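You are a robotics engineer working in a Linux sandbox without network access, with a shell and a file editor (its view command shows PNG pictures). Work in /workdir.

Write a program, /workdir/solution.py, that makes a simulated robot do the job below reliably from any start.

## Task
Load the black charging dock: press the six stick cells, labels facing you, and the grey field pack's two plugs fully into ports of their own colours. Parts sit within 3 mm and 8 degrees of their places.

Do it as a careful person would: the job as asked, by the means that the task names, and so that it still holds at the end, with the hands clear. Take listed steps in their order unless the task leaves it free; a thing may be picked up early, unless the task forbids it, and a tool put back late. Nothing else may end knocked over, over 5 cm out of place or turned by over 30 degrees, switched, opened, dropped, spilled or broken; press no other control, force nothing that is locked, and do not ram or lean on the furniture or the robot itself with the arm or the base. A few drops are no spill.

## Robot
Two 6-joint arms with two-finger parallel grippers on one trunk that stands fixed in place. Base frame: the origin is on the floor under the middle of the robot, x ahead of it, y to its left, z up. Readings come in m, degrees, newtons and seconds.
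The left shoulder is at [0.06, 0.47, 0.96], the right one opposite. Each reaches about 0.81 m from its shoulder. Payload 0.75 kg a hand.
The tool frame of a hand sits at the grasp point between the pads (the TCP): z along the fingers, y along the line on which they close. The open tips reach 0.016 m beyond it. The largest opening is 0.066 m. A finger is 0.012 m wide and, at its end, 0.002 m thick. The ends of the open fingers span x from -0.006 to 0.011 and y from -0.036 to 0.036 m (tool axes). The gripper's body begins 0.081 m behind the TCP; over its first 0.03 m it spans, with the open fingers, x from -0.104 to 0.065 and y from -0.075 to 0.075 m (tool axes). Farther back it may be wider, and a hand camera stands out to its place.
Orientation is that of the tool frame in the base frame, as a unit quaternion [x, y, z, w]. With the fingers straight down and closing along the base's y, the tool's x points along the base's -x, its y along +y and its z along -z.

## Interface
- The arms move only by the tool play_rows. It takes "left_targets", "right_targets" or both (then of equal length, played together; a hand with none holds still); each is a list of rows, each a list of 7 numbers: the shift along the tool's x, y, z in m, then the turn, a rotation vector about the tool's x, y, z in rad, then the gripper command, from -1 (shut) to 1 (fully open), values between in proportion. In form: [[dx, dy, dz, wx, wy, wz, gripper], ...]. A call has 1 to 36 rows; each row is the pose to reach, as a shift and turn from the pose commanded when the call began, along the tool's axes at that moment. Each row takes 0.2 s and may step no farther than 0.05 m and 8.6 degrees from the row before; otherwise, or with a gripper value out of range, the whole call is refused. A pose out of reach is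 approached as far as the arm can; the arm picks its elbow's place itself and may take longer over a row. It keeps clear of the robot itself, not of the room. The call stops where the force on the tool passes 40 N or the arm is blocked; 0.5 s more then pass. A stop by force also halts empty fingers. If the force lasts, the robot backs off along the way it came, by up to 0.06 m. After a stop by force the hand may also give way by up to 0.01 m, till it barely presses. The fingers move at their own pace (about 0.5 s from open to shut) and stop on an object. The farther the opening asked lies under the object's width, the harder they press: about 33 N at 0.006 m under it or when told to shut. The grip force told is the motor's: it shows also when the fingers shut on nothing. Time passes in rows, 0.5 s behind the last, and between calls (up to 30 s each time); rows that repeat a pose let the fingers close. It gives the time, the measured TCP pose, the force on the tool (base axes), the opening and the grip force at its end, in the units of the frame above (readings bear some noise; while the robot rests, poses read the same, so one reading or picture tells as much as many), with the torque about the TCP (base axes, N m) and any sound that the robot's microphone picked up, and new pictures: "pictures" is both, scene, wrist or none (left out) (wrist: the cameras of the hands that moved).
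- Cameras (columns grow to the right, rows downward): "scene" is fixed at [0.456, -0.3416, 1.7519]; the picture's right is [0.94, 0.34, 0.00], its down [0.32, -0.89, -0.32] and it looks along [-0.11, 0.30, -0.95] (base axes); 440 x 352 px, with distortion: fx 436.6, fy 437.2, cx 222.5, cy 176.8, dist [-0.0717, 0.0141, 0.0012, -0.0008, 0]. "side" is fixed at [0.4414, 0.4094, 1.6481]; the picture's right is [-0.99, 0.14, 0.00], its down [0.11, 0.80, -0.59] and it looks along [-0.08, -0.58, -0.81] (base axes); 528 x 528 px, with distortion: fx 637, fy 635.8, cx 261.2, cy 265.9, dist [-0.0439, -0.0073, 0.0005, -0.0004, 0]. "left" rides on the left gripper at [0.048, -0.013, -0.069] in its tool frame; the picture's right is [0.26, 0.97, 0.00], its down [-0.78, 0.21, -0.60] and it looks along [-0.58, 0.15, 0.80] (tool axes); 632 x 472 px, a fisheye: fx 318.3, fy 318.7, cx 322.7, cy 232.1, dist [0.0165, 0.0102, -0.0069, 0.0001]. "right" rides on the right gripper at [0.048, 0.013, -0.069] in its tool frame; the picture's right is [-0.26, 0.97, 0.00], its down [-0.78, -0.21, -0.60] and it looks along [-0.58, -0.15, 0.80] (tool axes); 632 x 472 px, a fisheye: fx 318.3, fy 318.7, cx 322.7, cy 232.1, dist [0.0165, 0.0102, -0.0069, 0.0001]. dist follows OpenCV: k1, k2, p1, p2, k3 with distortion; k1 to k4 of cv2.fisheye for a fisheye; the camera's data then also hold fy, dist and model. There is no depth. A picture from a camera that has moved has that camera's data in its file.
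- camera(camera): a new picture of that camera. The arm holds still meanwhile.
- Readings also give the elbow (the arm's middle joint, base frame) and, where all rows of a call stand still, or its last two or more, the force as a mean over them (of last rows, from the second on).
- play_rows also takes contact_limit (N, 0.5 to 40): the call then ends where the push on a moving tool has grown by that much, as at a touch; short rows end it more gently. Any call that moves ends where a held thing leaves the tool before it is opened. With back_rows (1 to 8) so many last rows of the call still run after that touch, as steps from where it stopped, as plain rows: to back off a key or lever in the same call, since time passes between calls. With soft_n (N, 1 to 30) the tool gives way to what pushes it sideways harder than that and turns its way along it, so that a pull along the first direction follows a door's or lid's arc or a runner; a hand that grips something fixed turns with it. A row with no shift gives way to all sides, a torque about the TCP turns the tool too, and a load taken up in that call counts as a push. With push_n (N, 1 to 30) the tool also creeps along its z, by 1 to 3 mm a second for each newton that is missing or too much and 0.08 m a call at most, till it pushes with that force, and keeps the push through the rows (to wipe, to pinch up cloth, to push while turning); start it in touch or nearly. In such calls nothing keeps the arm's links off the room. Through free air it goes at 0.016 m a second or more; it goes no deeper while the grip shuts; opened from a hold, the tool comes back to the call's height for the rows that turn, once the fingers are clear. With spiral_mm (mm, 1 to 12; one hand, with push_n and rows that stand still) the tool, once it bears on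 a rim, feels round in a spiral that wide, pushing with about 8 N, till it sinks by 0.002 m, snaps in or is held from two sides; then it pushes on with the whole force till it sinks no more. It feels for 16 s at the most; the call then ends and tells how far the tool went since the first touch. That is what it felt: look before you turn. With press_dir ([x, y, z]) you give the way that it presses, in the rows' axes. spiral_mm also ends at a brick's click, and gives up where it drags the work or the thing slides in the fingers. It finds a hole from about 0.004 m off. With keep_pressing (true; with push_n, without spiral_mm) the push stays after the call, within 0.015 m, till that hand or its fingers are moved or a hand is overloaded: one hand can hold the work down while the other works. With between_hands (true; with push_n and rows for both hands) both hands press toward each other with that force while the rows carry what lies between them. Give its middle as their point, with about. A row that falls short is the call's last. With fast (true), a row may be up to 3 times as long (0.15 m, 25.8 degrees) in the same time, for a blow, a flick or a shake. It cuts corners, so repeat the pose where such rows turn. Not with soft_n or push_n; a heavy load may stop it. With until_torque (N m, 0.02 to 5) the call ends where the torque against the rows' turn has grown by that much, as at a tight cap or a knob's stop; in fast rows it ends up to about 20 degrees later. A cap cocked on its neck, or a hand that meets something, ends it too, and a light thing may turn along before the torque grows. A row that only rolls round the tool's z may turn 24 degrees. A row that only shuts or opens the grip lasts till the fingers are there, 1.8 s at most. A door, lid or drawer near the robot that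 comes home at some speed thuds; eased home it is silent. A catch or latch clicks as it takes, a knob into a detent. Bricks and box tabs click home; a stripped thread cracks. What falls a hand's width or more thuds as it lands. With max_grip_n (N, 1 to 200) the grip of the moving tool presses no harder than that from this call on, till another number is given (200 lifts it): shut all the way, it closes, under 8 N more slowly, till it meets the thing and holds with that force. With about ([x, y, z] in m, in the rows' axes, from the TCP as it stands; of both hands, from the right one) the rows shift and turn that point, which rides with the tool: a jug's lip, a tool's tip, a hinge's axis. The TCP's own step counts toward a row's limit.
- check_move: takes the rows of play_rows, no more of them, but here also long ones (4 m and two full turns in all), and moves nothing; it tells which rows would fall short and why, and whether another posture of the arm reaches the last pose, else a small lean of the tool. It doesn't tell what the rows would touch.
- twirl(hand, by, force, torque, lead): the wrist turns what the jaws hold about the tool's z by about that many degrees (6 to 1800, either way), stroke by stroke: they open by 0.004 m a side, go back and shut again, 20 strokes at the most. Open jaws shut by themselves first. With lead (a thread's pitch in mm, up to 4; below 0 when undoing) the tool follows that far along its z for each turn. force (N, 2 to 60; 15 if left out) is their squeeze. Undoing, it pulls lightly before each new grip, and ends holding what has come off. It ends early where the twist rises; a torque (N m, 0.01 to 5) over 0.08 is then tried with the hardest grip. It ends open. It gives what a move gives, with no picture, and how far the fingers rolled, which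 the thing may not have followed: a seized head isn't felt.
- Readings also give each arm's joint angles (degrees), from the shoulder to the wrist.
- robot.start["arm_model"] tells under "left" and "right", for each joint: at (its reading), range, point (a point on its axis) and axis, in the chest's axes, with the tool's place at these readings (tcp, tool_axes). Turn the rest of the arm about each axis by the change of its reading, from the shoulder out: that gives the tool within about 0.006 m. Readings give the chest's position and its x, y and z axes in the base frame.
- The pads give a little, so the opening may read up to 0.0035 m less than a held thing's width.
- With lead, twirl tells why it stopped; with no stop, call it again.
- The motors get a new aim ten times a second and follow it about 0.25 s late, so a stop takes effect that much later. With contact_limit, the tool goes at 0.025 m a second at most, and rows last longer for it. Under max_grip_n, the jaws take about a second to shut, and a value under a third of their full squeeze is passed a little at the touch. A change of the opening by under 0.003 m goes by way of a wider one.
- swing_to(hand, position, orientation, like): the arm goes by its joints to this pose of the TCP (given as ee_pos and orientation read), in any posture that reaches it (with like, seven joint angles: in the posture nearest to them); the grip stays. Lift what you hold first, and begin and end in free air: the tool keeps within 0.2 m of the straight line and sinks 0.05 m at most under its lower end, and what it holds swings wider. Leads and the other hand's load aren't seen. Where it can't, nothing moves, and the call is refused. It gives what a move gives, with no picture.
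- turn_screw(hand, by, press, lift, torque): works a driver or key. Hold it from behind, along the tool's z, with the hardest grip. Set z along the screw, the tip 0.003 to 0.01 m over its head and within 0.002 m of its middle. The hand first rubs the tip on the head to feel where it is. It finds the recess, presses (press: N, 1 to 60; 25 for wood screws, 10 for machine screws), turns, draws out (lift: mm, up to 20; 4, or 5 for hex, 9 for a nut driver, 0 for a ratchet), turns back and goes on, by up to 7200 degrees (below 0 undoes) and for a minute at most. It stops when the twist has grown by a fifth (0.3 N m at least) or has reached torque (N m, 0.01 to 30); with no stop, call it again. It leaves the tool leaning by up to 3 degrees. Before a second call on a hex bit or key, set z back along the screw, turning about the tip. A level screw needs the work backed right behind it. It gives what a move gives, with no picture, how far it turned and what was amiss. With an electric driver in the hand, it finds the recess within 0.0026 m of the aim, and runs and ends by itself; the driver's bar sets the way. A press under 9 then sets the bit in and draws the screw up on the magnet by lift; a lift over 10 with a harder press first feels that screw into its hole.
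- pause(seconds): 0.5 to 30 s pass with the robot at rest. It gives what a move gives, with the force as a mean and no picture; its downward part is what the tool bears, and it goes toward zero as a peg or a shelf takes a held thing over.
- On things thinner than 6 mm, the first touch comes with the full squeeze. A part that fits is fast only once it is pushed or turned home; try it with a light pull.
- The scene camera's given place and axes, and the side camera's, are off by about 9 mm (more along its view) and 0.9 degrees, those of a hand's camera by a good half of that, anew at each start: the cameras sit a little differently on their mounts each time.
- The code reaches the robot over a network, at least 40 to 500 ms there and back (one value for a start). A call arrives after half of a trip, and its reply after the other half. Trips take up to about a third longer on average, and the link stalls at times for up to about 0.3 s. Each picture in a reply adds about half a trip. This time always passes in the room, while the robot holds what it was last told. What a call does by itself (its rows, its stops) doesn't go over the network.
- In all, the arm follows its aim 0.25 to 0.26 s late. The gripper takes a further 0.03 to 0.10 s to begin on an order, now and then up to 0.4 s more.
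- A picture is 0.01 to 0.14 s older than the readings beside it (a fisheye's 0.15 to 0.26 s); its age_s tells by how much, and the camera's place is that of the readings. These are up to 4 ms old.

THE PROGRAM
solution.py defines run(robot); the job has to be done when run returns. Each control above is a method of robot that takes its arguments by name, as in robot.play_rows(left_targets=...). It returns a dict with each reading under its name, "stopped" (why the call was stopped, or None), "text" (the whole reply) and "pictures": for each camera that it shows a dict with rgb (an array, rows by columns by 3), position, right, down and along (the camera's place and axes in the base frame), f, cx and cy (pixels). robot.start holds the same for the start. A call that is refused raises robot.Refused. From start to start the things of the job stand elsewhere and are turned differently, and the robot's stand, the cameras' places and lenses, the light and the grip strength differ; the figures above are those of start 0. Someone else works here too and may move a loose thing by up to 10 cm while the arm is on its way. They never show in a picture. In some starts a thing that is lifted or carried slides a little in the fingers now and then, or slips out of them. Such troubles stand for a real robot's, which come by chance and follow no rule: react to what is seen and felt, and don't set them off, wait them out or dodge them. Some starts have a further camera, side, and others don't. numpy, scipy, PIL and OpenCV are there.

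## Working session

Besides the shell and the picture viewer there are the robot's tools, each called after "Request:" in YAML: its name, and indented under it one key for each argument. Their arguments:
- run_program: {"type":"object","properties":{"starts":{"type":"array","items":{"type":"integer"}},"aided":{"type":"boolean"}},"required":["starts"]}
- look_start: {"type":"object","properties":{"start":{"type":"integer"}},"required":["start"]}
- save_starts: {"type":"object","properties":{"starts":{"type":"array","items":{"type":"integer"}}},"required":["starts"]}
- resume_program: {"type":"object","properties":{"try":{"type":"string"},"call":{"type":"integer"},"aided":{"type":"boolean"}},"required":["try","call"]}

Start 0 reads:
time_s: 0.0
left_ee_pos: [0.2895, 0.0232, 1.088]
left_orientation: [0.001, 1.0, 0.005, -0.003]
left_ft_force: [0.9, -3.2, 2.4]
left_torque: [0.08, 0.03, 0.03]
left_width: 0.0665
left_grip_force: 0.1
left_joint angles: [62.8, 39.2, 0.0, 24.4, 0.1, 117.0, 62.7]
left_elbow: [0.1687, 0.2603, 1.1545]
right_ee_pos: [0.2787, -0.2188, 1.1562]
right_orientation: [-0.001, 1.0, -0.003, -0.004]
right_ft_force: [0.1, -0.4, -0.4]
right_torque: [-0.02, 0.0, 0.0]
right_width: 0.066
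right_grip_force: 0.1
right_joint angles: [48.9, -1.8, 0.0, 73.5, 0.1, 108.8, 48.8]
right_elbow: [0.0911, -0.4309, 1.2615]
chest position: [-0.0001, 0.0, 0.9602]
chest axes: [[1.0, 0.0, 0.0], [0.0, 1.0, 0.0], [0.0, 0.0, 1.0]]
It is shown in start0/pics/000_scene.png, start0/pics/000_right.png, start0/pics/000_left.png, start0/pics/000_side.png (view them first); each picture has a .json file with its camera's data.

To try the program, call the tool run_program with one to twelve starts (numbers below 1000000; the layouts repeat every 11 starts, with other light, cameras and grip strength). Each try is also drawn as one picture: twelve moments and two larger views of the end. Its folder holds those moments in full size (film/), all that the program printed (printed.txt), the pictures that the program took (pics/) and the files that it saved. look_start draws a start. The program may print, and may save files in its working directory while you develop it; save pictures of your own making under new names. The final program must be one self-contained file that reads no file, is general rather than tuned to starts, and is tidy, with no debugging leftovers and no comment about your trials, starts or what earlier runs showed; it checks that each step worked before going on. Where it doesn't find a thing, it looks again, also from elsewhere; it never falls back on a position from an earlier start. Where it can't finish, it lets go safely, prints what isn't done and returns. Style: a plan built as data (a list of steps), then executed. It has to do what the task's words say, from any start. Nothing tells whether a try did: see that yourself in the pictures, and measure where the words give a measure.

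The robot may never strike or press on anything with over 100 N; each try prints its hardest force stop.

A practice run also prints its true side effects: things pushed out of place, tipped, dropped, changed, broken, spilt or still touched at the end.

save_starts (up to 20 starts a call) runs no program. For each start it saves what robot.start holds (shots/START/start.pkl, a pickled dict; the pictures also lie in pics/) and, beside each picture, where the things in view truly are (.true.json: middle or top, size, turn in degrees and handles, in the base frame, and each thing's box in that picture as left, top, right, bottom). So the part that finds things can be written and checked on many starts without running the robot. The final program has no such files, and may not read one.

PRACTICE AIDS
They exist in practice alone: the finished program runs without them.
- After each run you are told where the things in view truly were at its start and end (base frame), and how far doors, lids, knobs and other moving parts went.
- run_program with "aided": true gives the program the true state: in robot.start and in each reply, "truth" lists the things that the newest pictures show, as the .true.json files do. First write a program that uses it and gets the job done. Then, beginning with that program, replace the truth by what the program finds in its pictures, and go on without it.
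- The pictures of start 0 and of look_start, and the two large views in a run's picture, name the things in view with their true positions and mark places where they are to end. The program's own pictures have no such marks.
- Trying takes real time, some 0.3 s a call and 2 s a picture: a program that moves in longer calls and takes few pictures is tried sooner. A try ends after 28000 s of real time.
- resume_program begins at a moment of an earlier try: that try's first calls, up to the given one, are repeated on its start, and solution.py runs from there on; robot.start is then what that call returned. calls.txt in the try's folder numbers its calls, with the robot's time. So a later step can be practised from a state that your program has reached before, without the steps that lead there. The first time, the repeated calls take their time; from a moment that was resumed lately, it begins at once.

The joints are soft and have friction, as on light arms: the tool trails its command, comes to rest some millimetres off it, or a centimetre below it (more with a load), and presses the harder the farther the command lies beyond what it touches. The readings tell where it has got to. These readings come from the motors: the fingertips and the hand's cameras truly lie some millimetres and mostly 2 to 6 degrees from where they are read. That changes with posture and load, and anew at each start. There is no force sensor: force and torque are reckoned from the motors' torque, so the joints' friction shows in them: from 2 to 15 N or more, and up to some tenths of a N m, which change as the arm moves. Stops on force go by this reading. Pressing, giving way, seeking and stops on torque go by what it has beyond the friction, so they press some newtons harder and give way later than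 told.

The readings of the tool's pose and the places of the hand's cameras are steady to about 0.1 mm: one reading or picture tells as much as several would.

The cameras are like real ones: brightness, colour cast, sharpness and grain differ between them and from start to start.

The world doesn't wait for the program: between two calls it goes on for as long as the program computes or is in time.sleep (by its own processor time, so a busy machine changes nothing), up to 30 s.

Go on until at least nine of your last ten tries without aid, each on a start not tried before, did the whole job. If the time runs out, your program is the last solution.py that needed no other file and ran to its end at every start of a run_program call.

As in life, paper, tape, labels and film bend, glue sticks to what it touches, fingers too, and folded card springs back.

```bash
cd /workdir; ls -laR . | head -60; nproc; free -g; python3 -c "import numpy, scipy, cv2, PIL; print(numpy.__version__, scipy.__version__, cv2.__version__, PIL.__version__)"; pip list 2>/dev/null
```

```text
.:
total 16
drwxr-xr-x  4 agent agent 4096 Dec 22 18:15 .
drwxr-xr-x 22 root  root  4096 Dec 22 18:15 ..
drwxr-xr-x  2 agent agent 4096 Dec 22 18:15 pics
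drwxr-xr-x  3 agent agent 4096 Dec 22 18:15 start0

./pics:
total 8
drwxr-xr-x 2 agent agent 4096 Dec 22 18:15 .
drwxr-xr-x 4 agent agent 4096 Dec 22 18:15 ..

./start0:
total 12
drwxr-xr-x 3 agent agent 4096 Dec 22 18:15 .
drwxr-xr-x 4 agent agent 4096 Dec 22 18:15 ..
drwxr-xr-x 2 agent agent 4096 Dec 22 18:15 pics

./start0/pics:
total 1360
drwxr-xr-x 2 agent agent   4096 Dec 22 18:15 .
drwxr-xr-x 3 agent agent   4096 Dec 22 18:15 ..
-rw-r--r-- 1 agent agent    272 Jan  1  1970 000_left.json
-rw-r--r-- 1 agent agent 374311 Jan  1  1970 000_left.png
-rw-r--r-- 1 agent agent    274 Jan  1  1970 000_right.json
-rw-r--r-- 1 agent agent 386431 Jan  1  1970 000_right.png
-rw-r--r-- 1 agent agent    274 Jan  1  1970 000_scene.json
-rw-r--r-- 1 agent agent 232034 Jan  1  1970 000_scene.png
-rw-r--r-- 1 agent agent    278 Jan  1  1970 000_side.json
-rw-r--r-- 1 agent agent 365944 Jan  1  1970 000_side.png
2
               total        used        free      shared  buff/cache   available
Mem:               3           0           3           0           0           3
Swap:              0           0           0
2.3.5 1.16.1 4.12.0 12.3.0
```

View /workdir/start0/pics/000_scene.png

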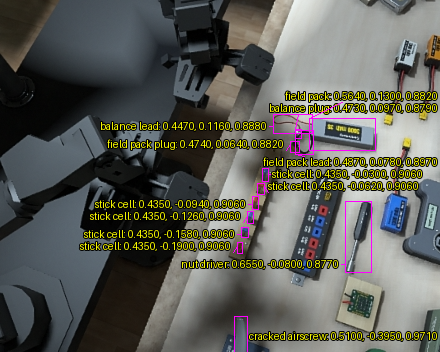

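View /workdir/start0/pics/000_right.png

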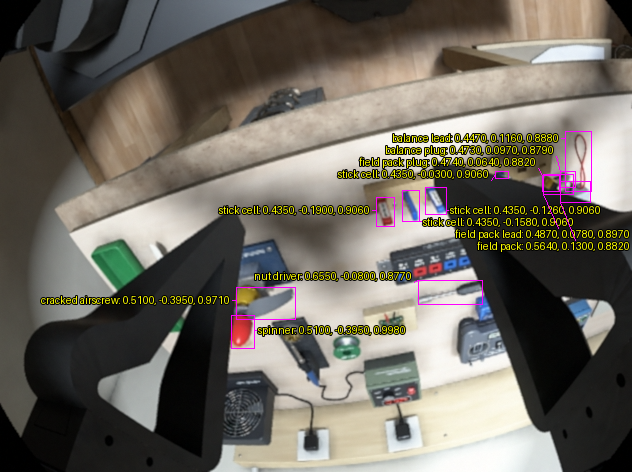

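View /workdir/start0/pics/000_left.png

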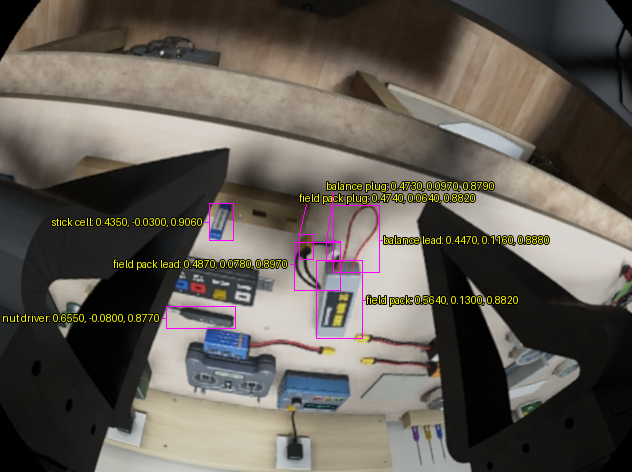

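View /workdir/start0/pics/000_side.png

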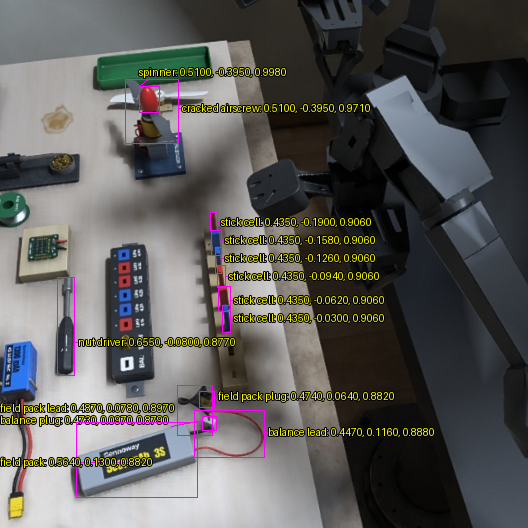

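Request:
save_starts:
  starts: [0,1,2,3,4,5,6,7,8,9,10,11,12,13,14,15,16,17,18,19]

```text
shots/0: start.pkl, pics/000_scene.true.json, pics/000_right.true.json, pics/000_left.true.json, pics/000_side.true.json
shots/1: start.pkl, pics/000_scene.true.json, pics/000_right.true.json, pics/000_left.true.json, pics/000_side.true.json
shots/2: start.pkl, pics/000_scene.true.json, pics/000_right.true.json, pics/000_left.true.json, pics/000_side.true.json
shots/3: start.pkl, pics/000_scene.true.json, pics/000_right.true.json, pics/000_left.true.json, pics/000_side.true.json
shots/4: start.pkl, pics/000_scene.true.json, pics/000_right.true.json, pics/000_left.true.json, pics/000_side.true.json
shots/5: start.pkl, pics/000_scene.true.json, pics/000_right.true.json, pics/000_left.true.json, pics/000_side.true.json
shots/6: start.pkl, pics/000_scene.true.json, pics/000_right.true.json, pics/000_left.true.json, pics/000_side.true.json
shots/7: start.pkl, pics/000_scene.true.json, pics/000_right.true.json, pics/000_left.true.json, pics/000_side.true.json
shots/8: start.pkl, pics/000_scene.true.json, pics/000_right.true.json, pics/000_left.true.json, pics/000_side.true.json
shots/9: start.pkl, pics/000_scene.true.json, pics/000_right.true.json, pics/000_left.true.json, pics/000_side.true.json
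shots/10: start.pkl, pics/000_scene.true.json, pics/000_right.true.json, pics/000_left.true.json, pics/000_side.true.json
shots/11: start.pkl, pics/000_scene.true.json, pics/000_right.true.json, pics/000_left.true.json, pics/000_side.true.json
shots/12: start.pkl, pics/000_scene.true.json, pics/000_right.true.json, pics/000_left.true.json, pics/000_side.true.json
shots/13: start.pkl, pics/000_scene.true.json, pics/000_right.true.json, pics/000_left.true.json, pics/000_side.true.json
shots/14: start.pkl, pics/000_scene.true.json, pics/000_right.true.json, pics/000_left.true.json, pics/000_side.true.json
shots/15: start.pkl, pics/000_scene.true.json, pics/000_right.true.json, pics/000_left.true.json, pics/000_side.true.json
shots/16: start.pkl, pics/000_scene.true.json, pics/000_right.true.json, pics/000_left.true.json, pics/000_side.true.json
shots/17: start.pkl, pics/000_scene.true.json, pics/000_right.true.json, pics/000_left.true.json, pics/000_side.true.json
shots/18: start.pkl, pics/000_scene.true.json, pics/000_right.true.json, pics/000_left.true.json, pics/000_side.true.json
shots/19: start.pkl, pics/000_scene.true.json, pics/000_right.true.json, pics/000_left.true.json, pics/000_side.true.json
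```

```bash
cd /workdir; cat start0/pics/*.json; ls -R shots | head -40
```

```text
{"position": [0.242, 0.0104, 1.1581], "right": [-0.2544, 0.9671, 0.0106], "down": [0.7792, 0.1985, 0.5945], "along": [0.5727, 0.1596, -0.804], "f": 318.3, "cx": 322.7, "cy": 232.1, "fy": 318.7, "dist": [0.0165, 0.0102, -0.0069, 0.0001], "model": "fisheye", "age_s": 0.246}{"position": [0.2317, -0.2054, 1.2259], "right": [0.2547, 0.967, -0.0075], "down": [0.7797, -0.2007, 0.593], "along": [0.5719, -0.157, -0.8052], "f": 318.3, "cx": 322.7, "cy": 232.1, "fy": 318.7, "dist": [0.0165, 0.0102, -0.0069, 0.0001], "model": "fisheye", "age_s": 0.168}{"position": [0.456, -0.3416, 1.7519], "right": [0.942, 0.3357, 0.0], "down": [0.3177, -0.8915, -0.323], "along": [-0.1084, 0.3042, -0.9464], "f": 436.6, "cx": 222.5, "cy": 176.8, "fy": 437.2, "dist": [-0.0717, 0.0141, 0.0012, -0.0008, 0], "model": "radial", "age_s": 0.114}{"position": [0.4414, 0.4094, 1.6481], "right": [-0.9903, 0.1393, 0.0], "down": [0.1124, 0.7993, -0.5903], "along": [-0.0822, -0.5845, -0.8072], "f": 637.0, "cx": 261.2, "cy": 265.9, "fy": 635.8, "dist": [-0.0439, -0.0073, 0.0005, -0.0004, 0], "model": "radial", "age_s": 0.064}shots:
0
1
10
11
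12
13
14
15
16
17
18
19
2
3
4
5
6
7
8
9

shots/0:
pics
start.pkl

shots/0/pics:
000_left.json
000_left.png
000_left.true.json
000_right.json
000_right.png
000_right.true.json
000_scene.json
000_scene.png
000_scene.true.json
000_side.json
000_side.png
000_side.true.json
```

```bash
cd /workdir; cat shots/0/pics/000_side.true.json; echo; python3 -c "
import pickle,numpy as np
s=pickle.load(open('shots/0/start.pkl','rb'))
for k,v in s.items():
    if k=='pictures':
        for c,p in v.items():
            print(c,{a:(b.shape if hasattr(b,'shape') and b.ndim>1 else b) for a,b in p.items()})
    else: print(k,repr(v))
"
```

```text
{"time_s": 0.0, "things": [{"name": "stick cell", "centre": [0.435, -0.094, 0.906], "size": [0.012, 0.007, 0.068], "yaw": 90.0, "tilt": 0, "foot_top_z": [0.872, 0.94], "box": [217, 265, 225, 287]}, {"name": "stick cell", "centre": [0.435, -0.03, 0.906], "size": [0.012, 0.007, 0.068], "yaw": -90.0, "tilt": 0, "foot_top_z": [0.872, 0.94], "box": [222, 305, 230, 332]}, {"name": "stick cell", "centre": [0.435, -0.126, 0.906], "size": [0.012, 0.007, 0.068], "yaw": -90.0, "tilt": 0, "foot_top_z": [0.872, 0.94], "box": [215, 247, 221, 273]}, {"name": "stick cell", "centre": [0.435, -0.19, 0.906], "size": [0.012, 0.007, 0.068], "yaw": -90.0, "tilt": 0, "foot_top_z": [0.872, 0.94], "box": [210, 212, 217, 230]}, {"name": "stick cell", "centre": [0.435, -0.062, 0.906], "size": [0.012, 0.007, 0.068], "yaw": 0.0, "tilt": 0, "foot_top_z": [0.872, 0.94], "box": [218, 286, 230, 311]}, {"name": "stick cell", "centre": [0.435, -0.158, 0.906], "size": [0.012, 0.007, 0.068], "yaw": 0.0, "tilt": 0, "foot_top_z": [0.872, 0.94], "box": [211, 230, 221, 255]}, {"name": "field pack plug", "centre": [0.474, 0.064, 0.882], "size": [0.016, 0.008, 0.029], "yaw": -28.0, "tilt":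 0, "foot_top_z": [0.868, 0.897], "box": [199, 391, 214, 407]}, {"name": "balance plug", "centre": [0.473, 0.097, 0.879], "size": [0.015, 0.008, 0.022], "yaw": -31.0, "tilt": 2, "foot_top_z": [0.868, 0.891], "box": [202, 416, 216, 430]}, {"name": "balance lead", "centre": [0.447, 0.116, 0.888], "corners": [[0.495, 0.129, 0.884], [0.42, 0.134, 0.87], [0.414, 0.109, 0.878], [0.473, 0.096, 0.9]], "top_z": 0.92, "box": [194, 410, 264, 457]}, {"name": "field pack lead", "centre": [0.487, 0.078, 0.897], "corners": [[0.505, 0.061, 0.886], [0.498, 0.108, 0.884], [0.476, 0.104, 0.88], [0.474, 0.064, 0.907]], "top_z": 0.931, "box": [177, 385, 212, 435]}, {"name": "spinner", "centre": [0.51, -0.395, 0.998], "size": [0.028, 0.027, 0.037], "yaw": -90.0, "tilt": 0, "foot_top_z": [0.979, 1.016], "box": [139, 86, 159, 112]}, {"name": "cracked airscrew", "centre": [0.51, -0.395, 0.971], "size": [0.178, 0.027, 0.011], "yaw": -65.0, "tilt": 0, "foot_top_z": [0.966, 0.977], "box": [125, 79, 178, 143]}, {"name": "field pack", "centre": [0.564, 0.13, 0.882], "size": [0.136, 0.044, 0.028], "yaw": -170.0, "tilt": 0, "foot_top_z": [0.868, 0.896], "box": [76, 422, 197, 497]}, {"name": "nut driver", "centre": [0.655, -0.08, 0.877], "size": [0.021, 0.152, 0.018], "yaw": 180.0, "tilt": 0, "foot_top_z": [0.868, 0.886], "box": [57, 277, 74, 375]}]}
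stopped None
text 'time_s: 0.0\nleft_ee_pos: [0.2895, 0.0232, 1.088]\nleft_orientation: [0.001, 1.0, 0.005, -0.003]\nleft_ft_force: [0.9, -3.2, 2.4]\nleft_torque: [0.08, 0.03, 0.03]\nleft_width: 0.0665\nleft_grip_force: 0.1\nleft_joint angles: [62.8, 39.2, 0.0, 24.4, 0.1, 117.0, 62.7]\nleft_elbow: [0.1687, 0.2603, 1.1545]\nright_ee_pos: [0.2787, -0.2188, 1.1562]\nright_orientation: [-0.001, 1.0, -0.003, -0.004]\nright_ft_force: [0.1, -0.4, -0.4]\nright_torque: [-0.02, 0.0, 0.0]\nright_width: 0.066\nright_grip_force: 0.1\nright_joint angles: [48.9, -1.8, 0.0, 73.5, 0.1, 108.8, 48.8]\nright_elbow: [0.0911, -0.4309, 1.2615]\nchest position: [-0.0001, 0.0, 0.9602]\nchest axes: [[1.0, 0.0, 0.0], [0.0, 1.0, 0.0], [0.0, 0.0, 1.0]]'
time_s 0.0
left_ee_pos [0.2895, 0.0232, 1.088]
left_orientation [0.001, 1.0, 0.005, -0.003]
left_ft_force [0.9, -3.2, 2.4]
left_torque [0.08, 0.03, 0.03]
left_width 0.0665
left_grip_force 0.1
left_joint angles [62.8, 39.2, 0.0, 24.4, 0.1, 117.0, 62.7]
left_elbow [0.1687, 0.2603, 1.1545]
right_ee_pos [0.2787, -0.2188, 1.1562]
right_orientation [-0.001, 1.0, -0.003, -0.004]
right_ft_force [0.1, -0.4, -0.4]
right_torque [-0.02, 0.0, 0.0]
right_width 0.066
right_grip_force 0.1
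right_joint angles [48.9, -1.8, 0.0, 73.5, 0.1, 108.8, 48.8]
right_elbow [0.0911, -0.4309, 1.2615]
chest position [-0.0001, 0.0, 0.9602]
chest axes [[1.0, 0.0, 0.0], [0.0, 1.0, 0.0], [0.0, 0.0, 1.0]]
scene {'position': array([ 0.456 , -0.3416,  1.7519]), 'right': array([0.942 , 0.3357, 0.    ]), 'down': array([ 0.3177, -0.8915, -0.323 ]), 'along': array([-0.1084,  0.3042, -0.9464]), 'f': 436.6, 'cx': 222.5, 'cy': 176.8, 'fy': 437.2, 'dist': array([-0.0717,  0.0141,  0.0012, -0.0008,  0.    ]), 'model': 'radial', 'age_s': 0.114, 'rgb': (352, 440, 3)}
right {'position': array([ 0.2317, -0.2054,  1.2259]), 'right': array([ 0.2547,  0.967 , -0.0075]), 'down': array([ 0.7797, -0.2007,  0.593 ]), 'along': array([ 0.5719, -0.157 , -0.8052]), 'f': 318.3, 'cx': 322.7, 'cy': 232.1, 'fy': 318.7, 'dist': array([ 0.0165,  0.0102, -0.0069,  0.0001]), 'model': 'fisheye', 'age_s': 0.168, 'rgb': (472, 632, 3)}
left {'position': array([0.242 , 0.0104, 1.1581]), 'right': array([-0.2544,  0.9671,  0.0106]), 'down': array([0.7792, 0.1985, 0.5945]), 'along': array([ 0.5727,  0.1596, -0.804 ]), 'f': 318.3, 'cx': 322.7, 'cy': 232.1, 'fy': 318.7, 'dist': array([ 0.0165,  0.0102, -0.0069,  0.0001]), 'model': 'fisheye', 'age_s': 0.246, 'rgb': (472, 632, 3)}
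side {'position': array([0.4414, 0.4094, 1.6481]), 'right': array([-0.9903,  0.1393,  0.    ]), 'down': array([ 0.1124,  0.7993, -0.5903]), 'along': array([-0.0822, -0.5845, -0.8072]), 'f': 637.0, 'cx': 261.2, 'cy': 265.9, 'fy': 635.8, 'dist': array([-0.0439, -0.0073,  0.0005, -0.0004,  0.    ]), 'model': 'radial', 'age_s': 0.064, 'rgb': (528, 528, 3)}
arm_model {'left': {'at': [62.8, 39.23, 0.0, 24.45, 0.05, 117.03, 62.7], 'range': [[-175.0, 175.0], [-104.0, 70.0], [0.0, 0.0], [2.0, 178.0], [-175.0, 175.0], [-105.0, 126.0], [-175.0, 175.0]], 'point': [[0.06, 0.47, -0.0481], [0.06, 0.47, 0.0], [0.06, 0.47, 0.0], [0.1678, 0.2602, 0.1947], [0.2497, 0.1008, 0.2834], [0.2907, 0.0211, 0.3278], [0.29, 0.0222, 0.223]], 'axis': [[0.0, 0.0, -1.0], [0.8894, 0.4571, 0.0], [0.0, 0.0, 0.0], [0.8894, 0.4571, 0.0], [-0.4097, 0.7972, -0.4435], [0.8896, 0.4567, -0.0008], [0.0064, -0.0106, 0.9999]], 'slides': [False, False, False, False, False, False, False], 'tcp': [0.2895, 0.0232, 0.128], 'tool_axes': [[-1.0, 0.0013, 0.0056], [0.0014, 0.9999, 0.0106], [-0.0056, 0.0106, -0.9999]]}, 'right': {'at': [48.91, -1.83, 0.0, 73.51, 0.12, 108.82, 48.83], 'range': [[-175.0, 175.0], [-104.0, 70.0], [0.0, 0.0], [2.0, 178.0], [-175.0, 175.0], [-105.0, 126.0], [-175.0, 175.0]], 'point': [[0.06, -0.47, -0.048], [0.06, -0.47, 0.0], [0.06, -0.47, 0.0], [0.0928, -0.4323, 0.3017], [0.2176, -0.2892, 0.3646], [0.28, -0.2177, 0.3961], [0.2792, -0.2182, 0.2913]], 'axis': [[0.0, 0.0, 1.0], [-0.7537, 0.6572, 0.0], [0.0, 0.0, 0.0], [-0.7537, 0.6572, 0.0], [0.6239, 0.7155, 0.3144], [-0.7542, 0.6567, 0.0021], [-0.0072, -0.0052, -1.0]], 'slides': [False, False, False, False, False, False, False], 'tcp': [0.2786, -0.2187, 0.1963], 'tool_axes': [[-1.0, -0.0013, 0.0065], [-0.0013, 1.0, -0.0052], [-0.0064, -0.0052, -1.0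]]}}
```

```bash
cd /workdir; python3 -c "
import json,glob,os,pickle
for i in range(20):
    T={}
    for f in glob.glob(f'shots/{i}/pics/*.true.json'):
        d=json.load(open(f))
        things=d if isinstance(d,list) else d.get('things',d)
        for t in things:
            T[(t['name'],str(t.get('middle',t.get('top'))))]=t
    s=pickle.load(open(f'shots/{i}/start.pkl','rb'))
    print(i, list(s['pictures'].keys()), s['left_ee_pos'], s['right_ee_pos'])
    if i<12:
      for k,t in sorted(T.items()):
        print('   ',{a:b for a,b in t.items() if a not in('box',)})
"
```

```text
0 ['scene', 'right', 'left', 'side'] [0.2895, 0.0232, 1.088] [0.2787, -0.2188, 1.1562]
    {'name': 'balance lead', 'centre': [0.447, 0.116, 0.888], 'corners': [[0.495, 0.129, 0.884], [0.42, 0.134, 0.87], [0.414, 0.109, 0.878], [0.473, 0.096, 0.9]], 'top_z': 0.92}
    {'name': 'balance plug', 'centre': [0.473, 0.097, 0.879], 'size': [0.015, 0.008, 0.022], 'yaw': -31.0, 'tilt': 2, 'foot_top_z': [0.868, 0.891]}
    {'name': 'cracked airscrew', 'centre': [0.51, -0.395, 0.971], 'size': [0.178, 0.027, 0.011], 'yaw': -65.0, 'tilt': 0, 'foot_top_z': [0.966, 0.977]}
    {'name': 'field pack', 'centre': [0.564, 0.13, 0.882], 'size': [0.136, 0.044, 0.028], 'yaw': -170.0, 'tilt': 0, 'foot_top_z': [0.868, 0.896]}
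    {'name': 'field pack lead', 'centre': [0.487, 0.078, 0.897], 'corners': [[0.505, 0.061, 0.886], [0.498, 0.108, 0.884], [0.476, 0.104, 0.88], [0.474, 0.064, 0.907]], 'top_z': 0.931}
    {'name': 'field pack plug', 'centre': [0.474, 0.064, 0.882], 'size': [0.016, 0.008, 0.029], 'yaw': -28.0, 'tilt': 0, 'foot_top_z': [0.868, 0.897]}
    {'name': 'nut driver', 'centre': [0.655, -0.08, 0.877], 'size': [0.021, 0.152, 0.018], 'yaw': 180.0, 'tilt': 0, 'foot_top_z': [0.868, 0.886]}
    {'name': 'spinner', 'centre': [0.51, -0.395, 0.998], 'size': [0.028, 0.027, 0.037], 'yaw': -90.0, 'tilt': 0, 'foot_top_z': [0.979, 1.016]}
    {'name': 'stick cell', 'centre': [0.435, -0.158, 0.906], 'size': [0.012, 0.007, 0.068], 'yaw': 0.0, 'tilt': 0, 'foot_top_z': [0.872, 0.94]}
1 ['scene', 'right', 'left', 'side'] [0.3025, 0.1853, 1.0893] [0.2811, -0.0717, 1.1118]
    {'name': 'balance lead', 'centre': [0.411, 0.226, 0.907], 'corners': [[0.44, 0.253, 0.884], [0.384, 0.246, 0.893], [0.375, 0.219, 0.915], [0.453, 0.203, 0.897]], 'top_z': 0.934}
    {'name': 'balance plug', 'centre': [0.453, 0.204, 0.879], 'size': [0.015, 0.008, 0.022], 'yaw': -34.0, 'tilt': 1, 'foot_top_z': [0.868, 0.891]}
    {'name': 'cracked airscrew', 'centre': [0.46, -0.245, 0.971], 'size': [0.178, 0.027, 0.011], 'yaw': -65.0, 'tilt': 0, 'foot_top_z': [0.966, 0.977]}
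    {'name': 'field pack', 'centre': [0.504, 0.227, 0.882], 'size': [0.136, 0.044, 0.028], 'yaw': 167.0, 'tilt': 0, 'foot_top_z': [0.868, 0.896]}
    {'name': 'field pack lead', 'centre': [0.411, 0.203, 0.897], 'corners': [[0.435, 0.232, 0.884], [0.421, 0.233, 0.883], [0.397, 0.18, 0.904], [0.411, 0.174, 0.881]], 'top_z': 0.93}
    {'name': 'field pack plug', 'centre': [0.423, 0.214, 0.882], 'size': [0.016, 0.008, 0.029], 'yaw': 56.0, 'tilt': 1, 'foot_top_z': [0.868, 0.897]}
    {'name': 'flight battery', 'centre': [0.665, 0.141, 0.883], 'size': [0.076, 0.039, 0.031], 'yaw': 91.0, 'tilt': 0, 'foot_top_z': [0.868, 0.899]}
    {'name': 'new airscrew', 'centre': [0.45, -0.38, 0.89], 'size': [0.178, 0.027, 0.011], 'yaw': 0.0, 'tilt': 0, 'foot_top_z': [0.885, 0.896]}
    {'name': 'nut driver', 'centre': [0.605, 0.07, 0.877], 'size': [0.021, 0.152, 0.018], 'yaw': 180.0, 'tilt': 0, 'foot_top_z': [0.868, 0.886]}
    {'name': 'spinner', 'centre': [0.46, -0.245, 0.998], 'size': [0.028, 0.027, 0.037], 'yaw': -90.0, 'tilt': 0, 'foot_top_z': [0.979, 1.016]}
    {'name': 'stick cell', 'centre': [0.385, -0.008, 0.906], 'size': [0.012, 0.007, 0.068], 'yaw': 0.0, 'tilt': 0, 'foot_top_z': [0.872, 0.94]}
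2 ['scene', 'right', 'left', 'side'] [0.2632, 0.1231, 1.0888] [0.2707, -0.1042, 1.1149]
    {'name': 'balance lead', 'centre': [0.36, 0.172, 0.889], 'corners': [[0.401, 0.192, 0.884], [0.335, 0.188, 0.869], [0.323, 0.168, 0.877], [0.384, 0.147, 0.91]], 'top_z': 0.917}
    {'name': 'balance plug', 'centre': [0.377, 0.163, 0.879], 'size': [0.015, 0.008, 0.022], 'yaw': -135.0, 'tilt': 35, 'foot_top_z': [0.866, 0.893]}
    {'name': 'cracked airscrew', 'centre': [0.41, -0.295, 0.971], 'size': [0.178, 0.027, 0.011], 'yaw': -65.0, 'tilt': 0, 'foot_top_z': [0.966, 0.977]}
    {'name': 'field pack', 'centre': [0.466, 0.217, 0.882], 'size': [0.136, 0.044, 0.028], 'yaw': -150.0, 'tilt': 0, 'foot_top_z': [0.868, 0.896]}
    {'name': 'field pack lead', 'centre': [0.32, 0.135, 0.889], 'corners': [[0.412, 0.173, 0.884], [0.412, 0.173, 0.884], [0.226, 0.106, 0.87], [0.226, 0.106, 0.87]], 'top_z': 0.897}
    {'name': 'field pack plug', 'centre': [0.216, 0.1, 0.862], 'size': [0.016, 0.008, 0.029], 'yaw': 79.0, 'tilt': 54, 'foot_top_z': [0.846, 0.877]}
    {'name': 'flight battery', 'centre': [0.615, 0.091, 0.883], 'size': [0.076, 0.039, 0.031], 'yaw': 91.0, 'tilt': 0, 'foot_top_z': [0.868, 0.899]}
    {'name': 'nut driver', 'centre': [0.555, 0.02, 0.877], 'size': [0.021, 0.152, 0.018], 'yaw': 180.0, 'tilt': 0, 'foot_top_z': [0.868, 0.886]}
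    {'name': 'speed controller board', 'centre': [0.59, -0.11, 0.882], 'size': [0.09, 0.07, 0.027], 'yaw': -90.0, 'tilt': 0, 'foot_top_z': [0.868, 0.895]}
    {'name': 'spinner', 'centre': [0.41, -0.295, 0.998], 'size': [0.028, 0.027, 0.037], 'yaw': -90.0, 'tilt': 0, 'foot_top_z': [0.979, 1.016]}
    {'name': 'stick cell', 'centre': [0.335, -0.058, 0.906], 'size': [0.012, 0.007, 0.068], 'yaw': 0.0, 'tilt': 0, 'foot_top_z': [0.872, 0.94]}
3 ['scene', 'right', 'left', 'side'] [0.2901, 0.0212, 1.087] [0.3079, -0.2831, 1.1137]
    {'name': 'balance lead', 'centre': [0.458, 0.078, 0.891], 'corners': [[0.495, 0.088, 0.884], [0.43, 0.098, 0.872], [0.421, 0.081, 0.884], [0.481, 0.049, 0.914]], 'top_z': 0.917}
    {'name': 'balance plug', 'centre': [0.476, 0.048, 0.879], 'size': [0.015, 0.008, 0.022], 'yaw': -175.0, 'tilt': 1, 'foot_top_z': [0.868, 0.891]}
    {'name': 'cracked airscrew', 'centre': [0.51, -0.445, 0.971], 'size': [0.178, 0.027, 0.011], 'yaw': -65.0, 'tilt': 0, 'foot_top_z': [0.966, 0.977]}
    {'name': 'field pack', 'centre': [0.565, 0.08, 0.882], 'size': [0.136, 0.044, 0.028], 'yaw': -177.0, 'tilt': 0, 'foot_top_z': [0.868, 0.896]}
    {'name': 'field pack lead', 'centre': [0.486, 0.032, 0.897], 'corners': [[0.506, 0.018, 0.886], [0.496, 0.066, 0.884], [0.475, 0.059, 0.881], [0.474, 0.014, 0.907]], 'top_z': 0.931}
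    {'name': 'field pack plug', 'centre': [0.474, 0.014, 0.882], 'size': [0.016, 0.008, 0.029], 'yaw': -12.0, 'tilt': 0, 'foot_top_z': [0.868, 0.897]}
    {'name': 'new airscrew', 'centre': [0.5, -0.58, 0.89], 'size': [0.178, 0.027, 0.011], 'yaw': 0.0, 'tilt': 0, 'foot_top_z': [0.885, 0.896]}
    {'name': 'nut driver', 'centre': [0.655, -0.13, 0.877], 'size': [0.021, 0.152, 0.018], 'yaw': 180.0, 'tilt': 0, 'foot_top_z': [0.868, 0.886]}
    {'name': 'spinner', 'centre': [0.51, -0.445, 0.998], 'size': [0.028, 0.027, 0.037], 'yaw': -90.0, 'tilt': 0, 'foot_top_z': [0.979, 1.016]}
    {'name': 'stick cell', 'centre': [0.435, -0.208, 0.906], 'size': [0.012, 0.007, 0.068], 'yaw': 0.0, 'tilt': 0, 'foot_top_z': [0.872, 0.94]}
    {'name': 'white battery plug', 'centre': [0.657, 0.16, 0.872], 'size': [0.016, 0.008, 0.029], 'yaw': 179.0, 'tilt': 90, 'foot_top_z': [0.868, 0.876]}
4 ['scene', 'right', 'left', 'side'] [0.2782, 0.0844, 1.0886] [0.3083, -0.1747, 1.09]
    {'name': 'balance lead', 'centre': [0.404, 0.169, 0.89], 'corners': [[0.445, 0.171, 0.884], [0.372, 0.181, 0.871], [0.365, 0.17, 0.883], [0.425, 0.148, 0.909]], 'top_z': 0.917}
    {'name': 'balance plug', 'centre': [0.423, 0.147, 0.879], 'size': [0.015, 0.008, 0.022], 'yaw': -143.0, 'tilt': 0, 'foot_top_z': [0.868, 0.891]}
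    {'name': 'cracked airscrew', 'centre': [0.46, -0.345, 0.971], 'size': [0.178, 0.027, 0.011], 'yaw': -65.0, 'tilt': 0, 'foot_top_z': [0.966, 0.977]}
    {'name': 'field pack', 'centre': [0.515, 0.18, 0.882], 'size': [0.136, 0.044, 0.028], 'yaw': -164.0, 'tilt': 0, 'foot_top_z': [0.868, 0.896]}
    {'name': 'field pack lead', 'centre': [0.436, 0.116, 0.893], 'corners': [[0.453, 0.103, 0.9], [0.451, 0.15, 0.884], [0.424, 0.136, 0.876], [0.424, 0.094, 0.874]], 'top_z': 0.927}
    {'name': 'field pack plug', 'centre': [0.425, 0.114, 0.883], 'size': [0.016, 0.008, 0.029], 'yaw': -75.0, 'tilt': 5, 'foot_top_z': [0.868, 0.897]}
    {'name': 'new airscrew', 'centre': [0.45, -0.48, 0.89], 'size': [0.178, 0.027, 0.011], 'yaw': 0.0, 'tilt': 0, 'foot_top_z': [0.885, 0.896]}
    {'name': 'nut driver', 'centre': [0.605, -0.03, 0.877], 'size': [0.021, 0.152, 0.018], 'yaw': 180.0, 'tilt': 0, 'foot_top_z': [0.868, 0.886]}
    {'name': 'speed controller board', 'centre': [0.64, -0.16, 0.882], 'size': [0.09, 0.07, 0.027], 'yaw': -90.0, 'tilt': 0, 'foot_top_z': [0.868, 0.895]}
    {'name': 'spinner', 'centre': [0.46, -0.345, 0.998], 'size': [0.028, 0.027, 0.037], 'yaw': -90.0, 'tilt': 0, 'foot_top_z': [0.979, 1.016]}
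    {'name': 'stick cell', 'centre': [0.385, -0.108, 0.906], 'size': [0.012, 0.007, 0.068], 'yaw': 0.0, 'tilt': 0, 'foot_top_z': [0.872, 0.94]}
5 ['scene', 'right', 'left', 'side'] [0.3003, 0.4696, 1.1446] [0.2826, -0.3093, 1.1463]
    {'name': 'balance plug', 'centre': [0.364, 0.06, 0.879], 'size': [0.015, 0.008, 0.022], 'yaw': 96.0, 'tilt': 26, 'foot_top_z': [0.866, 0.893]}
    {'name': 'cracked airscrew', 'centre': [0.41, -0.445, 0.971], 'size': [0.178, 0.027, 0.011], 'yaw': -65.0, 'tilt': 0, 'foot_top_z': [0.966, 0.977]}
    {'name': 'drone antenna', 'centre': [0.404, 0.74, 0.94], 'size': [0.047, 0.063, 0.079], 'yaw': -135.0, 'tilt': 0, 'foot_top_z': [0.901, 0.979]}
    {'name': 'field pack plug', 'centre': [0.241, -0.051, 0.865], 'size': [0.016, 0.008, 0.029], 'yaw': 141.0, 'tilt': 13, 'foot_top_z': [0.85, 0.88]}
    {'name': 'plywood strip', 'centre': [0.453, 0.566, 0.877], 'size': [0.2, 0.07, 0.018], 'yaw': -117.0, 'tilt': 0, 'foot_top_z': [0.868, 0.885]}
    {'name': 'rear left motor', 'centre': [0.299, 0.67, 0.889], 'moves': 'turns', 'axis': [0.0, 0.0, 1.0], 'pivot': [0.299, 0.67, 0.876], 'now': -0.0, 'shut_open': [0.0, 360.0]}
    {'name': 'rear left propeller', 'centre': [0.31, 0.675, 0.901], 'size': [0.111, 0.105, 0.009], 'yaw': -90.0, 'tilt': 0, 'foot_top_z': [0.897, 0.906]}
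    {'name': 'rear left propeller nut', 'centre': [0.299, 0.67, 0.908], 'size': [0.009, 0.008, 0.007], 'yaw': -90.0, 'tilt': 0, 'foot_top_z': [0.905, 0.911]}
    {'name': 'spinner', 'centre': [0.41, -0.445, 0.998], 'size': [0.028, 0.027, 0.037], 'yaw': -90.0, 'tilt': 0, 'foot_top_z': [0.979, 1.016]}
    {'name': 'stick cell', 'centre': [0.335, -0.208, 0.906], 'size': [0.012, 0.007, 0.068], 'yaw': 0.0, 'tilt': 0, 'foot_top_z': [0.872, 0.94]}
    {'name': 'tape measure', 'centre': [0.505, 0.504, 0.881], 'size': [0.068, 0.062, 0.026], 'yaw': -114.0, 'tilt': 0, 'foot_top_z': [0.868, 0.894]}
6 ['scene', 'right', 'left', 'side'] [0.3149, 0.2765, 1.1645] [0.2893, -0.0233, 1.0877]
    {'name': 'balance lead', 'centre': [0.335, 0.259, 0.894], 'corners': [[0.399, 0.331, 0.884], [0.386, 0.331, 0.883], [0.303, 0.181, 0.906], [0.304, 0.179, 0.897]], 'top_z': 0.914}
    {'name': 'balance plug', 'centre': [0.306, 0.181, 0.879], 'size': [0.015, 0.008, 0.022], 'yaw': -31.0, 'tilt': 9, 'foot_top_z': [0.868, 0.891]}
    {'name': 'brass wool ball', 'centre': [0.57, -0.19, 0.888], 'size': [0.033, 0.033, 0.021], 'yaw': -90.0, 'tilt': 0, 'foot_top_z': [0.878, 0.899]}
    {'name': 'cracked airscrew', 'centre': [0.41, -0.195, 0.971], 'size': [0.178, 0.027, 0.011], 'yaw': -65.0, 'tilt': 0, 'foot_top_z': [0.966, 0.977]}
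    {'name': 'field pack', 'centre': [0.465, 0.308, 0.882], 'size': [0.136, 0.044, 0.028], 'yaw': 169.0, 'tilt': 0, 'foot_top_z': [0.868, 0.896]}
    {'name': 'field pack lead', 'centre': [0.375, 0.262, 0.894], 'corners': [[0.395, 0.31, 0.884], [0.377, 0.308, 0.881], [0.367, 0.231, 0.916], [0.374, 0.231, 0.894]], 'top_z': 0.929}
    {'name': 'field pack plug', 'centre': [0.373, 0.264, 0.882], 'size': [0.016, 0.008, 0.029], 'yaw': 130.0, 'tilt': 0, 'foot_top_z': [0.868, 0.897]}
    {'name': 'new airscrew', 'centre': [0.4, -0.33, 0.89], 'size': [0.178, 0.027, 0.011], 'yaw': 0.0, 'tilt': 0, 'foot_top_z': [0.885, 0.896]}
    {'name': 'speed controller board', 'centre': [0.59, -0.01, 0.882], 'size': [0.09, 0.07, 0.027], 'yaw': -90.0, 'tilt': 0, 'foot_top_z': [0.868, 0.895]}
    {'name': 'spinner', 'centre': [0.41, -0.195, 0.998], 'size': [0.028, 0.027, 0.037], 'yaw': -90.0, 'tilt': 0, 'foot_top_z': [0.979, 1.016]}
    {'name': 'stick cell', 'centre': [0.335, 0.042, 0.906], 'size': [0.012, 0.007, 0.068], 'yaw': 0.0, 'tilt': 0, 'foot_top_z': [0.872, 0.94]}
7 ['scene', 'right', 'left', 'side'] [0.2607, 0.1273, 1.0896] [0.2751, -0.0932, 1.0884]
    {'name': 'balance lead', 'centre': [0.324, 0.171, 0.887], 'corners': [[0.397, 0.223, 0.884], [0.384, 0.223, 0.883], [0.291, 0.114, 0.917], [0.292, 0.108, 0.903]], 'top_z': 0.918}
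    {'name': 'balance plug', 'centre': [0.293, 0.112, 0.88], 'size': [0.015, 0.008, 0.022], 'yaw': -102.0, 'tilt': 13, 'foot_top_z': [0.867, 0.893]}
    {'name': 'cracked airscrew', 'centre': [0.41, -0.295, 0.971], 'size': [0.178, 0.027, 0.011], 'yaw': -65.0, 'tilt': 0, 'foot_top_z': [0.966, 0.977]}
    {'name': 'field pack', 'centre': [0.465, 0.208, 0.882], 'size': [0.136, 0.044, 0.028], 'yaw': 177.0, 'tilt': 0, 'foot_top_z': [0.868, 0.896]}
    {'name': 'field pack lead', 'centre': [0.386, 0.179, 0.897], 'corners': [[0.395, 0.201, 0.884], [0.378, 0.198, 0.881], [0.372, 0.166, 0.921], [0.409, 0.165, 0.884]], 'top_z': 0.928}
    {'name': 'field pack plug', 'centre': [0.374, 0.164, 0.882], 'size': [0.016, 0.008, 0.029], 'yaw': 17.0, 'tilt': 0, 'foot_top_z': [0.868, 0.897]}
    {'name': 'nut driver', 'centre': [0.555, 0.02, 0.877], 'size': [0.021, 0.152, 0.018], 'yaw': 180.0, 'tilt': 0, 'foot_top_z': [0.868, 0.886]}
    {'name': 'speed controller board', 'centre': [0.59, -0.11, 0.882], 'size': [0.09, 0.07, 0.027], 'yaw': -90.0, 'tilt': 0, 'foot_top_z': [0.868, 0.895]}
    {'name': 'spinner', 'centre': [0.41, -0.295, 0.998], 'size': [0.028, 0.027, 0.037], 'yaw': -90.0, 'tilt': 0, 'foot_top_z': [0.979, 1.016]}
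    {'name': 'stick cell', 'centre': [0.335, -0.058, 0.906], 'size': [0.012, 0.007, 0.068], 'yaw': 0.0, 'tilt': 0, 'foot_top_z': [0.872, 0.94]}
    {'name': 'white battery plug', 'centre': [0.557, 0.309, 0.872], 'size': [0.016, 0.008, 0.029], 'yaw': 179.0, 'tilt': 90, 'foot_top_z': [0.868, 0.876]}
8 ['scene', 'right', 'left', 'side'] [0.3961, 0.4701, 1.0868] [0.3211, -0.2683, 1.0906]
    {'name': 'balance plug', 'centre': [0.269, -0.032, 0.88], 'size': [0.015, 0.008, 0.022], 'yaw': -121.0, 'tilt': 13, 'foot_top_z': [0.867, 0.893]}
    {'name': 'cracked airscrew', 'centre': [0.41, -0.445, 0.971], 'size': [0.178, 0.027, 0.011], 'yaw': -65.0, 'tilt': 0, 'foot_top_z': [0.966, 0.977]}
    {'name': 'field pack plug', 'centre': [0.402, -0.021, 0.882], 'size': [0.016, 0.008, 0.029], 'yaw': -173.0, 'tilt': 32, 'foot_top_z': [0.867, 0.896]}
    {'name': 'masking tape roll', 'centre': [0.555, 0.572, 0.884], 'size': [0.086, 0.086, 0.03], 'yaw': -90.0, 'tilt': 1, 'foot_top_z': [0.868, 0.899]}
    {'name': 'plywood strip', 'centre': [0.452, 0.567, 0.877], 'size': [0.2, 0.07, 0.018], 'yaw': -117.0, 'tilt': 0, 'foot_top_z': [0.868, 0.885]}
    {'name': 'rear left propeller', 'centre': [0.31, 0.675, 0.901], 'size': [0.111, 0.105, 0.009], 'yaw': -90.0, 'tilt': 0, 'foot_top_z': [0.897, 0.906]}
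    {'name': 'rear left propeller nut', 'centre': [0.298, 0.67, 0.908], 'size': [0.009, 0.008, 0.007], 'yaw': -90.0, 'tilt': 0, 'foot_top_z': [0.905, 0.911]}
    {'name': 'spinner', 'centre': [0.41, -0.445, 0.998], 'size': [0.028, 0.027, 0.037], 'yaw': -90.0, 'tilt': 0, 'foot_top_z': [0.979, 1.016]}
    {'name': 'stick cell', 'centre': [0.335, -0.208, 0.906], 'size': [0.012, 0.007, 0.068], 'yaw': 0.0, 'tilt': 0, 'foot_top_z': [0.872, 0.94]}
    {'name': 'tape measure', 'centre': [0.504, 0.504, 0.881], 'size': [0.068, 0.062, 0.026], 'yaw': -114.0, 'tilt': 0, 'foot_top_z': [0.868, 0.894]}
    {'name': 'tape measure hook', 'centre': [0.517, 0.484, 0.881], 'handles': [[0.512, 0.462, 0.881]], 'moves': 'slides', 'axis': [-0.41, -0.91, 0.0], 'now': -0.0, 'shut_open': [0.0, 0.05]}
9 ['scene', 'right', 'left', 'side'] [0.2827, 0.0654, 1.0877] [0.2954, -0.1946, 1.1108]
    {'name': 'balance lead', 'centre': [0.435, 0.057, 0.885], 'corners': [[0.474, 0.004, 0.894], [0.449, 0.132, 0.884], [0.426, 0.122, 0.878], [0.453, 0.002, 0.908]], 'top_z': 0.913}
    {'name': 'balance plug', 'centre': [0.474, 0.004, 0.879], 'size': [0.015, 0.008, 0.022], 'yaw': 71.0, 'tilt': 1, 'foot_top_z': [0.868, 0.891]}
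    {'name': 'cracked airscrew', 'centre': [0.46, -0.395, 0.971], 'size': [0.178, 0.027, 0.011], 'yaw': -65.0, 'tilt': 0, 'foot_top_z': [0.966, 0.977]}
    {'name': 'field pack', 'centre': [0.515, 0.108, 0.882], 'size': [0.136, 0.044, 0.028], 'yaw': 169.0, 'tilt': 0, 'foot_top_z': [0.868, 0.896]}
    {'name': 'field pack lead', 'centre': [0.437, 0.066, 0.896], 'corners': [[0.452, 0.038, 0.902], [0.445, 0.11, 0.884], [0.424, 0.105, 0.88], [0.452, 0.038, 0.907]], 'top_z': 0.932}
    {'name': 'field pack plug', 'centre': [0.425, 0.064, 0.882], 'size': [0.016, 0.008, 0.029], 'yaw': -150.0, 'tilt': 0, 'foot_top_z': [0.868, 0.897]}
    {'name': 'nut driver', 'centre': [0.605, -0.08, 0.877], 'size': [0.021, 0.152, 0.018], 'yaw': 180.0, 'tilt': 0, 'foot_top_z': [0.868, 0.886]}
    {'name': 'speed controller board', 'centre': [0.64, -0.21, 0.882], 'size': [0.09, 0.07, 0.027], 'yaw': -90.0, 'tilt': 0, 'foot_top_z': [0.868, 0.895]}
    {'name': 'spinner', 'centre': [0.46, -0.395, 0.998], 'size': [0.028, 0.027, 0.037], 'yaw': -90.0, 'tilt': 0, 'foot_top_z': [0.979, 1.016]}
    {'name': 'stick cell', 'centre': [0.385, -0.158, 0.906], 'size': [0.012, 0.007, 0.068], 'yaw': 0.0, 'tilt': 0, 'foot_top_z': [0.872, 0.94]}
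    {'name': 'white battery plug', 'centre': [0.607, 0.21, 0.872], 'size': [0.016, 0.008, 0.029], 'yaw': 179.0, 'tilt': 90, 'foot_top_z': [0.868, 0.876]}
10 ['scene', 'right', 'left', 'side'] [0.2865, 0.0486, 1.0882] [0.3275, -0.2607, 1.0903]
    {'name': 'balance lead', 'centre': [0.448, 0.104, 0.888], 'corners': [[0.496, 0.116, 0.884], [0.496, 0.116, 0.884], [0.414, 0.113, 0.869], [0.421, 0.09, 0.883]], 'top_z': 0.92}
    {'name': 'balance plug', 'centre': [0.474, 0.098, 0.879], 'size': [0.015, 0.008, 0.022], 'yaw': 0.0, 'tilt': 3, 'foot_top_z': [0.868, 0.891]}
    {'name': 'brass wool ball', 'centre': [0.67, -0.39, 0.888], 'size': [0.033, 0.033, 0.021], 'yaw': -90.0, 'tilt': 0, 'foot_top_z': [0.878, 0.899]}
    {'name': 'cracked airscrew', 'centre': [0.51, -0.395, 0.971], 'size': [0.178, 0.027, 0.011], 'yaw': -65.0, 'tilt': 0, 'foot_top_z': [0.966, 0.977]}
    {'name': 'field pack', 'centre': [0.564, 0.13, 0.882], 'size': [0.136, 0.044, 0.028], 'yaw': -160.0, 'tilt': 0, 'foot_top_z': [0.868, 0.896]}
    {'name': 'field pack lead', 'centre': [0.467, 0.064, 0.896], 'corners': [[0.504, 0.095, 0.884], [0.485, 0.093, 0.881], [0.444, 0.051, 0.914], [0.461, 0.04, 0.883]], 'top_z': 0.931}
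    {'name': 'field pack plug', 'centre': [0.474, 0.065, 0.883], 'size': [0.016, 0.008, 0.029], 'yaw': 26.0, 'tilt': 1, 'foot_top_z': [0.868, 0.897]}
    {'name': 'new airscrew', 'centre': [0.5, -0.53, 0.89], 'size': [0.178, 0.027, 0.011], 'yaw': 0.0, 'tilt': 0, 'foot_top_z': [0.885, 0.896]}
    {'name': 'speed controller board', 'centre': [0.69, -0.21, 0.882], 'size': [0.09, 0.07, 0.027], 'yaw': -90.0, 'tilt': 0, 'foot_top_z': [0.868, 0.895]}
    {'name': 'spinner', 'centre': [0.51, -0.395, 0.998], 'size': [0.028, 0.027, 0.037], 'yaw': -90.0, 'tilt': 0, 'foot_top_z': [0.979, 1.016]}
    {'name': 'stick cell', 'centre': [0.435, -0.158, 0.906], 'size': [0.012, 0.007, 0.068], 'yaw': 0.0, 'tilt': 0, 'foot_top_z': [0.872, 0.94]}
11 ['scene', 'right', 'left', 'side'] [0.2865, 0.0474, 1.0886] [0.3597, -0.2732, 1.0898]
    {'name': 'balance lead', 'centre': [0.447, 0.116, 0.888], 'corners': [[0.495, 0.129, 0.884], [0.42, 0.134, 0.87], [0.414, 0.109, 0.878], [0.473, 0.096, 0.9]], 'top_z': 0.92}
    {'name': 'balance plug', 'centre': [0.473, 0.097, 0.879], 'size': [0.015, 0.008, 0.022], 'yaw': -31.0, 'tilt': 2, 'foot_top_z': [0.868, 0.891]}
    {'name': 'brass wool ball', 'centre': [0.67, -0.39, 0.888], 'size': [0.033, 0.033, 0.021], 'yaw': -90.0, 'tilt': 0, 'foot_top_z': [0.878, 0.899]}
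    {'name': 'cracked airscrew', 'centre': [0.51, -0.395, 0.971], 'size': [0.178, 0.027, 0.011], 'yaw': -65.0, 'tilt': 0, 'foot_top_z': [0.966, 0.977]}
    {'name': 'field pack', 'centre': [0.564, 0.13, 0.882], 'size': [0.136, 0.044, 0.028], 'yaw': -170.0, 'tilt': 0, 'foot_top_z': [0.868, 0.896]}
    {'name': 'field pack lead', 'centre': [0.487, 0.078, 0.897], 'corners': [[0.505, 0.061, 0.886], [0.498, 0.108, 0.884], [0.476, 0.104, 0.88], [0.474, 0.064, 0.907]], 'top_z': 0.931}
    {'name': 'field pack plug', 'centre': [0.474, 0.064, 0.882], 'size': [0.016, 0.008, 0.029], 'yaw': -28.0, 'tilt': 0, 'foot_top_z': [0.868, 0.897]}
    {'name': 'new airscrew', 'centre': [0.5, -0.53, 0.89], 'size': [0.178, 0.027, 0.011], 'yaw': 0.0, 'tilt': 0, 'foot_top_z': [0.885, 0.896]}
    {'name': 'speed controller board', 'centre': [0.69, -0.21, 0.882], 'size': [0.09, 0.07, 0.027], 'yaw': -90.0, 'tilt': 0, 'foot_top_z': [0.868, 0.895]}
    {'name': 'spinner', 'centre': [0.51, -0.395, 0.998], 'size': [0.028, 0.027, 0.037], 'yaw': -90.0, 'tilt': 0, 'foot_top_z': [0.979, 1.016]}
    {'name': 'stick cell', 'centre': [0.435, -0.158, 0.906], 'size': [0.012, 0.007, 0.068], 'yaw': 0.0, 'tilt': 0, 'foot_top_z': [0.872, 0.94]}
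12 ['scene', 'right', 'left', 'side'] [0.2631, 0.1238, 1.0891] [0.2682, -0.1108, 1.0893]
13 ['scene', 'right', 'left', 'side'] [0.2696, 0.1079, 1.1101] [0.2693, -0.1078, 1.0893]
14 ['scene', 'right', 'left', 'side'] [0.29, 0.022, 1.0871] [0.401, -0.41, 1.0902]
15 ['scene', 'right', 'left', 'side'] [0.2717, 0.1025, 1.0889] [0.2613, -0.1259, 1.0897]
16 ['scene', 'right', 'left', 'side'] [0.397, 0.4695, 1.1339] [0.3166, -0.2744, 1.1359]
17 ['scene', 'right', 'left', 'side'] [0.3757, 0.2962, 1.0899] [0.3005, -0.4703, 1.1582]
18 ['scene', 'right', 'left', 'side'] [0.2755, 0.0913, 1.0892] [0.31, -0.1715, 1.0891]
19 ['scene', 'right', 'left', 'side'] [0.2881, 0.0328, 1.0881] [0.3128, -0.2784, 1.1473]
```

```bash
cd /workdir; mkdir -p v; cat > mont.py <<'E'
import sys,cv2,numpy as np
def mont(ims,cols,out,labels=None):
    h=max(i.shape[0] for i in ims); w=max(i.shape[1] for i in ims)
    rows=(len(ims)+cols-1)//cols
    M=np.zeros((rows*h,cols*w,3),np.uint8)
    for k,i in enumerate(ims):
        if i.ndim==2: i=cv2.cvtColor(i,cv2.COLOR_GRAY2BGR)
        M[k//cols*h:k//cols*h+i.shape[0],k%cols*w:k%cols*w+i.shape[1]]=i
        if labels: cv2.putText(M,str(labels[k]),(k%cols*w+3,k//cols*h+14),0,0.5,(0,255,255),1)
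    cv2.imwrite(out,M)
if __name__=='__main__':
    out,cols,sc=sys.argv[1],int(sys.argv[2]),float(sys.argv[3])
    ims=[cv2.resize(cv2.imread(f),None,fx=sc,fy=sc,interpolation=cv2.INTER_CUBIC if sc>1 else cv2.INTER_AREA) for f in sys.argv[4:]]
    mont(ims,cols,out,[f[-28:] for f in sys.argv[4:]])
E
python3 mont.py v/a.png 4 1 shots/{0,1,2,3,4,5,6,7,8,9,10,11}/pics/000_scene.png
python3 mont.py v/b.png 4 0.9 shots/{0,1,2,3,4,5,6,7,8,9,10,11}/pics/000_side.png
python3 mont.py v/c.png 1 2.5 shots/0/pics/000_side.png
```

```text
(no output)
```

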